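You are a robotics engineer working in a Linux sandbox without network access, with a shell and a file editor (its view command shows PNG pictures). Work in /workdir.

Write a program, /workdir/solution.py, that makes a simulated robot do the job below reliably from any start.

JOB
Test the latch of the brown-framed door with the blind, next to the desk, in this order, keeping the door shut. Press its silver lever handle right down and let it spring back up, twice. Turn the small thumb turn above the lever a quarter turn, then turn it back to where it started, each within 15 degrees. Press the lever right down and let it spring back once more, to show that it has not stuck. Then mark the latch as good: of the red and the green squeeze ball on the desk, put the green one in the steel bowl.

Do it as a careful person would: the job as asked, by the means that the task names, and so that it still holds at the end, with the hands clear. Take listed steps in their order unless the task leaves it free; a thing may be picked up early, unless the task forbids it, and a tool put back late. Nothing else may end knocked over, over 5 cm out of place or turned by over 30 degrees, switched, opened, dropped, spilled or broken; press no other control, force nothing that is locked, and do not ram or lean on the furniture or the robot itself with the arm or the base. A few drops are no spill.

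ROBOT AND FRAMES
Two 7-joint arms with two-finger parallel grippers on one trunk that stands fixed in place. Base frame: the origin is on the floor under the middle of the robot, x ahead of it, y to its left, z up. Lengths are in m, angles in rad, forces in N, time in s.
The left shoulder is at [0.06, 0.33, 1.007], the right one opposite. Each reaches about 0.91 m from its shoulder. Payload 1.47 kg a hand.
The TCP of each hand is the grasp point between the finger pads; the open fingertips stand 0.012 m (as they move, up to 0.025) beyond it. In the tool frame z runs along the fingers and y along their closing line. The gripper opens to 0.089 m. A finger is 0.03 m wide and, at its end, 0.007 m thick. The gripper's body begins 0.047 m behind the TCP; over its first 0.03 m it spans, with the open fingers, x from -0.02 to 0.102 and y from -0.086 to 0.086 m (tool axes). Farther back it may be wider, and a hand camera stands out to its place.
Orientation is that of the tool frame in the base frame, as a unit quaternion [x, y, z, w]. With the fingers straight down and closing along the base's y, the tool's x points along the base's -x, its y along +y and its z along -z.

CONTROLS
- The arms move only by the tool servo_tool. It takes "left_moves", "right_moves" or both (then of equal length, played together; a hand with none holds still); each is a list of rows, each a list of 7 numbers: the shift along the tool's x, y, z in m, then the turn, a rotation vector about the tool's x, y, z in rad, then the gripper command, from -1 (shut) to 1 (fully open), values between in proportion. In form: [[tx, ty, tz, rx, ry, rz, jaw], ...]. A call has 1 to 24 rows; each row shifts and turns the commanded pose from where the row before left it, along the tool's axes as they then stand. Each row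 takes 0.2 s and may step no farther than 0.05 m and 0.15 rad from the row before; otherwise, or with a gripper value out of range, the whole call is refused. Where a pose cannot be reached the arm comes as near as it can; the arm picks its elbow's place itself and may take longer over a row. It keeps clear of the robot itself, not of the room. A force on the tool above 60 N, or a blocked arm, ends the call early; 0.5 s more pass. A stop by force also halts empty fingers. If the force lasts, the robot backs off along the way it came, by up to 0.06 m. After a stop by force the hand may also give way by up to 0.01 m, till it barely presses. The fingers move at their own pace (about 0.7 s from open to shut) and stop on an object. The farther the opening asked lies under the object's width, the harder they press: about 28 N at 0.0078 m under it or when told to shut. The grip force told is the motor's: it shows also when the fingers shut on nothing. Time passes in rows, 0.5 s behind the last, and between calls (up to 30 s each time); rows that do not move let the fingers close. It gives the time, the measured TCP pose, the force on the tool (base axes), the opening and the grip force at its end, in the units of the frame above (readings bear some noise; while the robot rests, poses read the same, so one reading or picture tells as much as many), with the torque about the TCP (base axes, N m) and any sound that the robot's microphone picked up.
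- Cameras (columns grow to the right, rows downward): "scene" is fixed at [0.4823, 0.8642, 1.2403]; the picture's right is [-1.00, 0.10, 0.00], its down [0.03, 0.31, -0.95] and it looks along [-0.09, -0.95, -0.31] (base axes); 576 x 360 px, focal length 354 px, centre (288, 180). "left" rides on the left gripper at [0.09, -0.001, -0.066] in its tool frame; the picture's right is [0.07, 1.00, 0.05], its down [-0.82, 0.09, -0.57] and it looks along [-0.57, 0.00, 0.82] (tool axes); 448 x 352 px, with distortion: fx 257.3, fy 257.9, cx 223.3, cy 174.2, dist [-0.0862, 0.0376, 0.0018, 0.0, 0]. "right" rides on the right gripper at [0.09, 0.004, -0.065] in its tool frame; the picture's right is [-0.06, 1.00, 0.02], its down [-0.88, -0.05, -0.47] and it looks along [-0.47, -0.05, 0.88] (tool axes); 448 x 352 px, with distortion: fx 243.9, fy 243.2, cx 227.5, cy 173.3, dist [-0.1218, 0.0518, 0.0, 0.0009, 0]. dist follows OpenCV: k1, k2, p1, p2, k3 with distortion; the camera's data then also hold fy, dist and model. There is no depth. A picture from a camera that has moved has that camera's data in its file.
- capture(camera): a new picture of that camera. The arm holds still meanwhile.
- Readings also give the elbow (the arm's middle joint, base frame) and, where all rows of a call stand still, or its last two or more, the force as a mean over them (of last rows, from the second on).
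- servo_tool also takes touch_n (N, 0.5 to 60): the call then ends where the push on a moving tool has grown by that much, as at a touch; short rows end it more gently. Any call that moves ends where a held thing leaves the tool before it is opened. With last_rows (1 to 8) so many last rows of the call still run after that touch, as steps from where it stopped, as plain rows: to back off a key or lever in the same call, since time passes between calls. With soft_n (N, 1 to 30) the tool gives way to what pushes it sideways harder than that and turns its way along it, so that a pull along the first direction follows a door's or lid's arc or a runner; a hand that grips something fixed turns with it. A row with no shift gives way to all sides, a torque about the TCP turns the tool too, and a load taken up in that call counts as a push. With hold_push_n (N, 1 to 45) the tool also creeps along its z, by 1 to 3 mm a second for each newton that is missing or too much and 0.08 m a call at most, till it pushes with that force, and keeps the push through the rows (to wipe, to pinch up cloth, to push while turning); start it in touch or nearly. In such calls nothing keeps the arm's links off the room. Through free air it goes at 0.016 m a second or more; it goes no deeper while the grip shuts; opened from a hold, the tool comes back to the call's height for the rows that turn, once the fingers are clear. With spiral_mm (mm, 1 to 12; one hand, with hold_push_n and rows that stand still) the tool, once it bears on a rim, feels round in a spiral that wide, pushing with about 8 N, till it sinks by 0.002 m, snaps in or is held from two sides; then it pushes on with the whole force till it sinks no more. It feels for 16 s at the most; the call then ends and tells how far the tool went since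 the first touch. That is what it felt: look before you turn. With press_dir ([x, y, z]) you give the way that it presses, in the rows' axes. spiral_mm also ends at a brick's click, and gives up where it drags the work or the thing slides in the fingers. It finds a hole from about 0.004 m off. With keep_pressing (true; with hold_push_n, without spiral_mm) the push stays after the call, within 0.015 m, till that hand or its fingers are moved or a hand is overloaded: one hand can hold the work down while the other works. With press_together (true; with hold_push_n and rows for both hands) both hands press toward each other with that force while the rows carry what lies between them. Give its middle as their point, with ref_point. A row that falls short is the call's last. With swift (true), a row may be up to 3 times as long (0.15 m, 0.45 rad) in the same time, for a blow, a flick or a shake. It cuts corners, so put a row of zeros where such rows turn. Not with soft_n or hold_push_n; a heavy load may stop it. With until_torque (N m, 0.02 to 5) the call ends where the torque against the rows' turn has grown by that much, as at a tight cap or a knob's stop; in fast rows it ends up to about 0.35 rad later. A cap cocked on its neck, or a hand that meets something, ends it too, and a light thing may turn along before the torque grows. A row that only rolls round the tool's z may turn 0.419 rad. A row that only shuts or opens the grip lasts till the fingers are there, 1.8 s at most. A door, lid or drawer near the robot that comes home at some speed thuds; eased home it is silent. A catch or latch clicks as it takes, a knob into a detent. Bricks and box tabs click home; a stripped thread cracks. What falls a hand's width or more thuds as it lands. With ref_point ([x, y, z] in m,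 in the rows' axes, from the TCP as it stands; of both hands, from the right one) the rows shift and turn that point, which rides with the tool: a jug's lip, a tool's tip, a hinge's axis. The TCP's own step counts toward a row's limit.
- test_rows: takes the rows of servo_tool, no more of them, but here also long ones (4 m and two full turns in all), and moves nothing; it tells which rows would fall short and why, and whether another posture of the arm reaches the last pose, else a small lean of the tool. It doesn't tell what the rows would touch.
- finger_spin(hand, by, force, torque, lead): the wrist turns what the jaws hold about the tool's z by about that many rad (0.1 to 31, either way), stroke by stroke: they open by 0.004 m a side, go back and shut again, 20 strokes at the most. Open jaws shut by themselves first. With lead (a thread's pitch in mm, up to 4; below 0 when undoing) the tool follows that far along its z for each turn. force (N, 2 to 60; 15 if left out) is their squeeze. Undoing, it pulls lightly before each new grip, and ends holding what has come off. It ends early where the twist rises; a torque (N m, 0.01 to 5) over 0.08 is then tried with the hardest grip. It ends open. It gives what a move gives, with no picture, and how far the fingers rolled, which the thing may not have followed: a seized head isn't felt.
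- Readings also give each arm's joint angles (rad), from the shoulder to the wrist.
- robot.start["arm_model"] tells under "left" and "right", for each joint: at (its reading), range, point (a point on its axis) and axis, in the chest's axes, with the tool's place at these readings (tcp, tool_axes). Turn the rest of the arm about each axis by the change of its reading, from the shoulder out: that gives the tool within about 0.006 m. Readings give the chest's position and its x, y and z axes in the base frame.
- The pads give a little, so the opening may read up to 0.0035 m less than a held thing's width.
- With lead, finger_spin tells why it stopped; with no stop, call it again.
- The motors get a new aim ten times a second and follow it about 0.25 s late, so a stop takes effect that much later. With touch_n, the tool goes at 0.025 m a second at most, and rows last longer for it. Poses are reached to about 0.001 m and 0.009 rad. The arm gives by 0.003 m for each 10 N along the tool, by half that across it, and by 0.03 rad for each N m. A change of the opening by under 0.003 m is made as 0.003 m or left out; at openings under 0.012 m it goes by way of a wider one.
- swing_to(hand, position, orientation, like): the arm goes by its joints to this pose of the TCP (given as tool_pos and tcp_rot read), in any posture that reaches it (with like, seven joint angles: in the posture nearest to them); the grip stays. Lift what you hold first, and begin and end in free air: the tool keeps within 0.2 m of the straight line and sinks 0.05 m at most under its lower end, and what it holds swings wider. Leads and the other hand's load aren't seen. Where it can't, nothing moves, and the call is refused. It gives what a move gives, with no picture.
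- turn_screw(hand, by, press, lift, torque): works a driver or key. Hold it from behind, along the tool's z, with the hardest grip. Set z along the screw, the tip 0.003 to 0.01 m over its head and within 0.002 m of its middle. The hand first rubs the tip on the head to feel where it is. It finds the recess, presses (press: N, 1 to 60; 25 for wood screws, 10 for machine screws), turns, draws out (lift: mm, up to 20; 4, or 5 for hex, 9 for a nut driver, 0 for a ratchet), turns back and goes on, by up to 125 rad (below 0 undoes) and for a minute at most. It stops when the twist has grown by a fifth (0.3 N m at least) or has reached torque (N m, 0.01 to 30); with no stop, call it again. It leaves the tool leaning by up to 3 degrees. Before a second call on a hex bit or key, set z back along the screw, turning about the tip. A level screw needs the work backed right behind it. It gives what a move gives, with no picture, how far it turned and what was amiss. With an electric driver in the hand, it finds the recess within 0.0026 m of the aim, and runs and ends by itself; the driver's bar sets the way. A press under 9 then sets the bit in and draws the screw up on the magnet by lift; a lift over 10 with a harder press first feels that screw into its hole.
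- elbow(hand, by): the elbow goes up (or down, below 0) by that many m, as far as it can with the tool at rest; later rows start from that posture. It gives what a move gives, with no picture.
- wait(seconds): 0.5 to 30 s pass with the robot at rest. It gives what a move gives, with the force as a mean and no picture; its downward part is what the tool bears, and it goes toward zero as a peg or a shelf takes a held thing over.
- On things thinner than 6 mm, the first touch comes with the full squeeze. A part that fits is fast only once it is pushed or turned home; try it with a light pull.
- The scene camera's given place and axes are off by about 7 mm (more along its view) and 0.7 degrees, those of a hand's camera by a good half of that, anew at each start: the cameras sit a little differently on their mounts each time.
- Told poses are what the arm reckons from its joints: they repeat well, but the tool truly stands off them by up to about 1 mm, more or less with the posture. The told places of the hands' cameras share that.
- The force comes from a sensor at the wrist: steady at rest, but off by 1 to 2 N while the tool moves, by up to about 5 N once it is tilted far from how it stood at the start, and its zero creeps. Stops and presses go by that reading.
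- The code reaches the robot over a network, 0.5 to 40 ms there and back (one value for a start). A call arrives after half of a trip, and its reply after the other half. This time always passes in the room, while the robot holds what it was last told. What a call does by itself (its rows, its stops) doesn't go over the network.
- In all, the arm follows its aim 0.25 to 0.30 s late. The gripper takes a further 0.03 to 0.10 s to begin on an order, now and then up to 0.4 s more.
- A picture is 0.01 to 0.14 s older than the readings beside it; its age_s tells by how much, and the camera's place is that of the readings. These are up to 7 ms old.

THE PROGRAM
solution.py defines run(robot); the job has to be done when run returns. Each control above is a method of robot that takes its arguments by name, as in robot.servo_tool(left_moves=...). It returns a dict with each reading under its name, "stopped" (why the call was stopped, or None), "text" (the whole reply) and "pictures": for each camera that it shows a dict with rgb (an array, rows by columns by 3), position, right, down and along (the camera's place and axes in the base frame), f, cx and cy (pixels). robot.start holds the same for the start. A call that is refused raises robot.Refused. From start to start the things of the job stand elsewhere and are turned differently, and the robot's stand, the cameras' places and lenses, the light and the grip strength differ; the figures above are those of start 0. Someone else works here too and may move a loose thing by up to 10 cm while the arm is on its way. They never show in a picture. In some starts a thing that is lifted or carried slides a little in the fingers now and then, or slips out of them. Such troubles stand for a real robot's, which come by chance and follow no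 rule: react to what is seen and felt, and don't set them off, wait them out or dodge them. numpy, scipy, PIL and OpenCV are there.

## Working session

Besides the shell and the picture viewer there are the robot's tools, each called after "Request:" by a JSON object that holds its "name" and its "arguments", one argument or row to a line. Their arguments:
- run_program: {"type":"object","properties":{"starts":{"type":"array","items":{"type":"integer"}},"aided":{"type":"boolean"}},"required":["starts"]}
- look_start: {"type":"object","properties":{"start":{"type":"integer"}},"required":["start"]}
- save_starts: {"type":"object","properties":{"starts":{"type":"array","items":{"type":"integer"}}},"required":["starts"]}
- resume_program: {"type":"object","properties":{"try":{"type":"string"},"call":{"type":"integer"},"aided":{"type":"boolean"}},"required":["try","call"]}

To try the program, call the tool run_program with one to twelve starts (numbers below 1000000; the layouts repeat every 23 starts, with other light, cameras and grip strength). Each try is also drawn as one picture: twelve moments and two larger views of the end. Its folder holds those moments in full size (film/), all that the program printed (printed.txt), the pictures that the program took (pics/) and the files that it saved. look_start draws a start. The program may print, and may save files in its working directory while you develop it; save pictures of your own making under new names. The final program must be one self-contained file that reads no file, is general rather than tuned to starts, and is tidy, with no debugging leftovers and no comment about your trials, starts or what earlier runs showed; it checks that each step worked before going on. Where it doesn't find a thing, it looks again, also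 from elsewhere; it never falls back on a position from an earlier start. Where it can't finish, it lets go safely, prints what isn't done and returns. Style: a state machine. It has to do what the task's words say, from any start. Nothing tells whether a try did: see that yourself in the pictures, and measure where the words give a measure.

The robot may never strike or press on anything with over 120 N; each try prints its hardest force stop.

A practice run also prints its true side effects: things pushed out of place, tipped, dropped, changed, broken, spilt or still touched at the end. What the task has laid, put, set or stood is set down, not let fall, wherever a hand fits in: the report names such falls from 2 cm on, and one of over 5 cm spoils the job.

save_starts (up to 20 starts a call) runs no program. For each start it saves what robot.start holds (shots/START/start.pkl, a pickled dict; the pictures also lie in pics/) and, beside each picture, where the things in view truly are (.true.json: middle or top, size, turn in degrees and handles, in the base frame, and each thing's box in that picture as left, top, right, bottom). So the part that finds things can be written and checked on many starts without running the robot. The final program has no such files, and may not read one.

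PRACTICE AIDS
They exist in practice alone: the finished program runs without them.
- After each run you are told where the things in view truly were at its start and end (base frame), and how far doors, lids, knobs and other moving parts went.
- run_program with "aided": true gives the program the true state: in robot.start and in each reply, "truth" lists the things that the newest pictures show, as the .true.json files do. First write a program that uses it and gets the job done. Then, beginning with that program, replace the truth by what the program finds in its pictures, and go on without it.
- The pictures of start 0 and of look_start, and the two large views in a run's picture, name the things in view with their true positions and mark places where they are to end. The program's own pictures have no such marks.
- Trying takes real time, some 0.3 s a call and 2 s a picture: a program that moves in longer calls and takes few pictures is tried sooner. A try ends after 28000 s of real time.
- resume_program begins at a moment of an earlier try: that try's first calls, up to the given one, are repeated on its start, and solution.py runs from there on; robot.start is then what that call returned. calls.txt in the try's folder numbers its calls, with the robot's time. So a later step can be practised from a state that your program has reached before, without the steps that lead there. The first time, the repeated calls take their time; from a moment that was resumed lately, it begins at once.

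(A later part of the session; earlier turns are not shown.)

View /workdir/runs/036_start58/film.png

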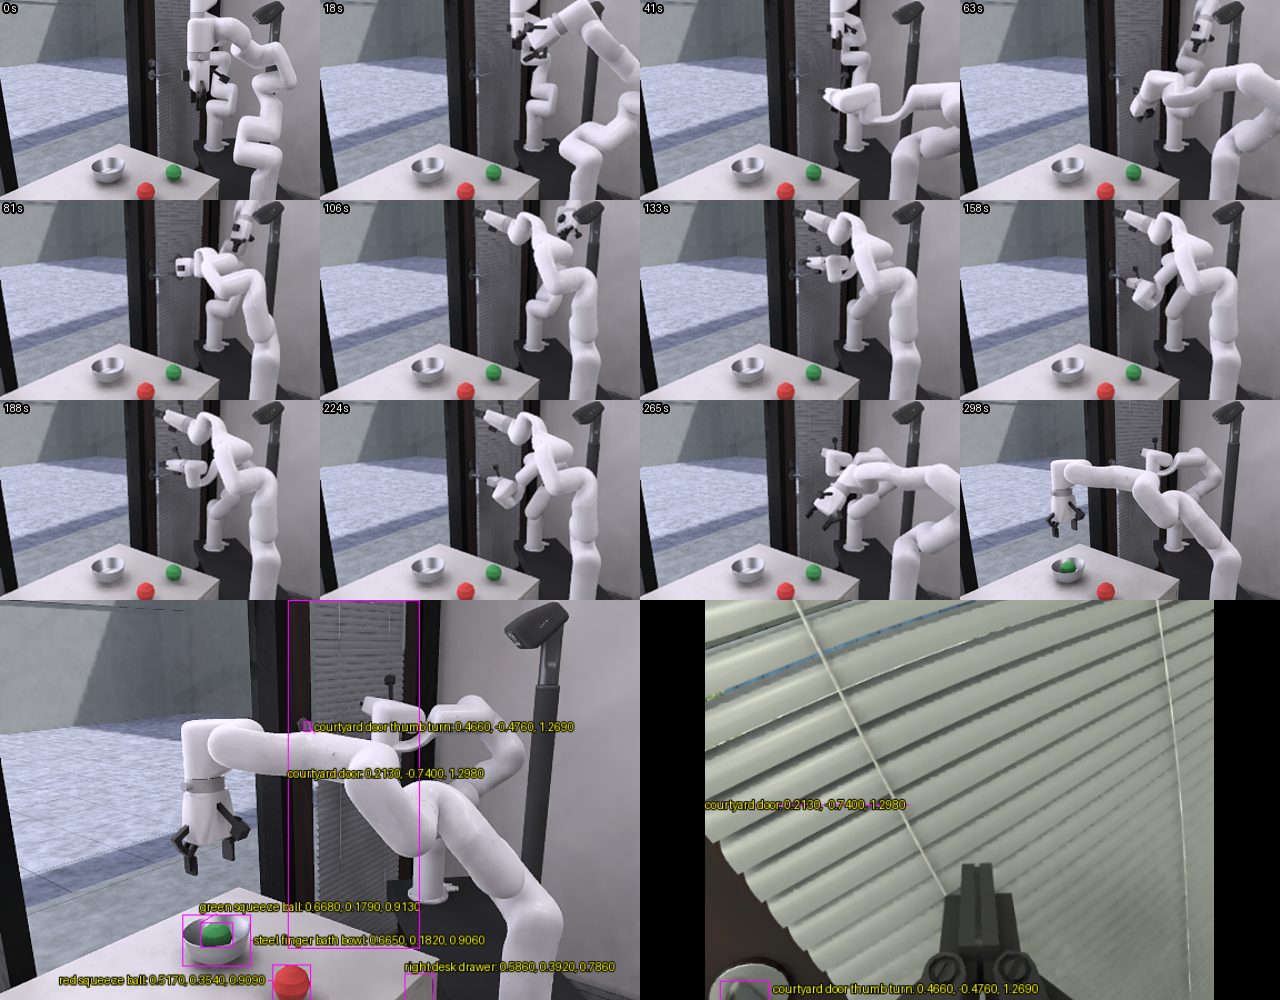

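View /workdir/runs/036_start177/film.png

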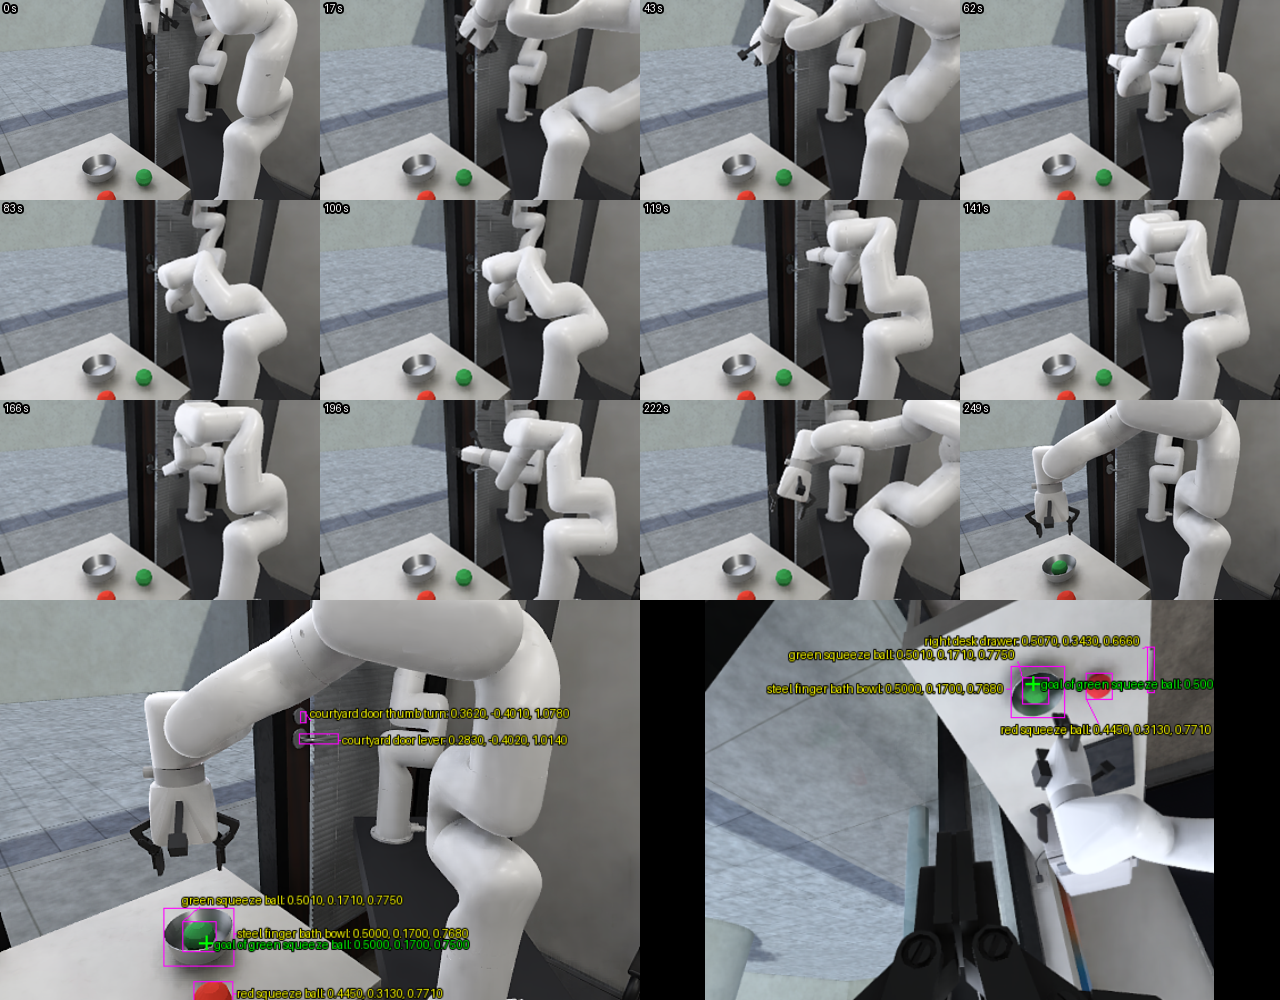

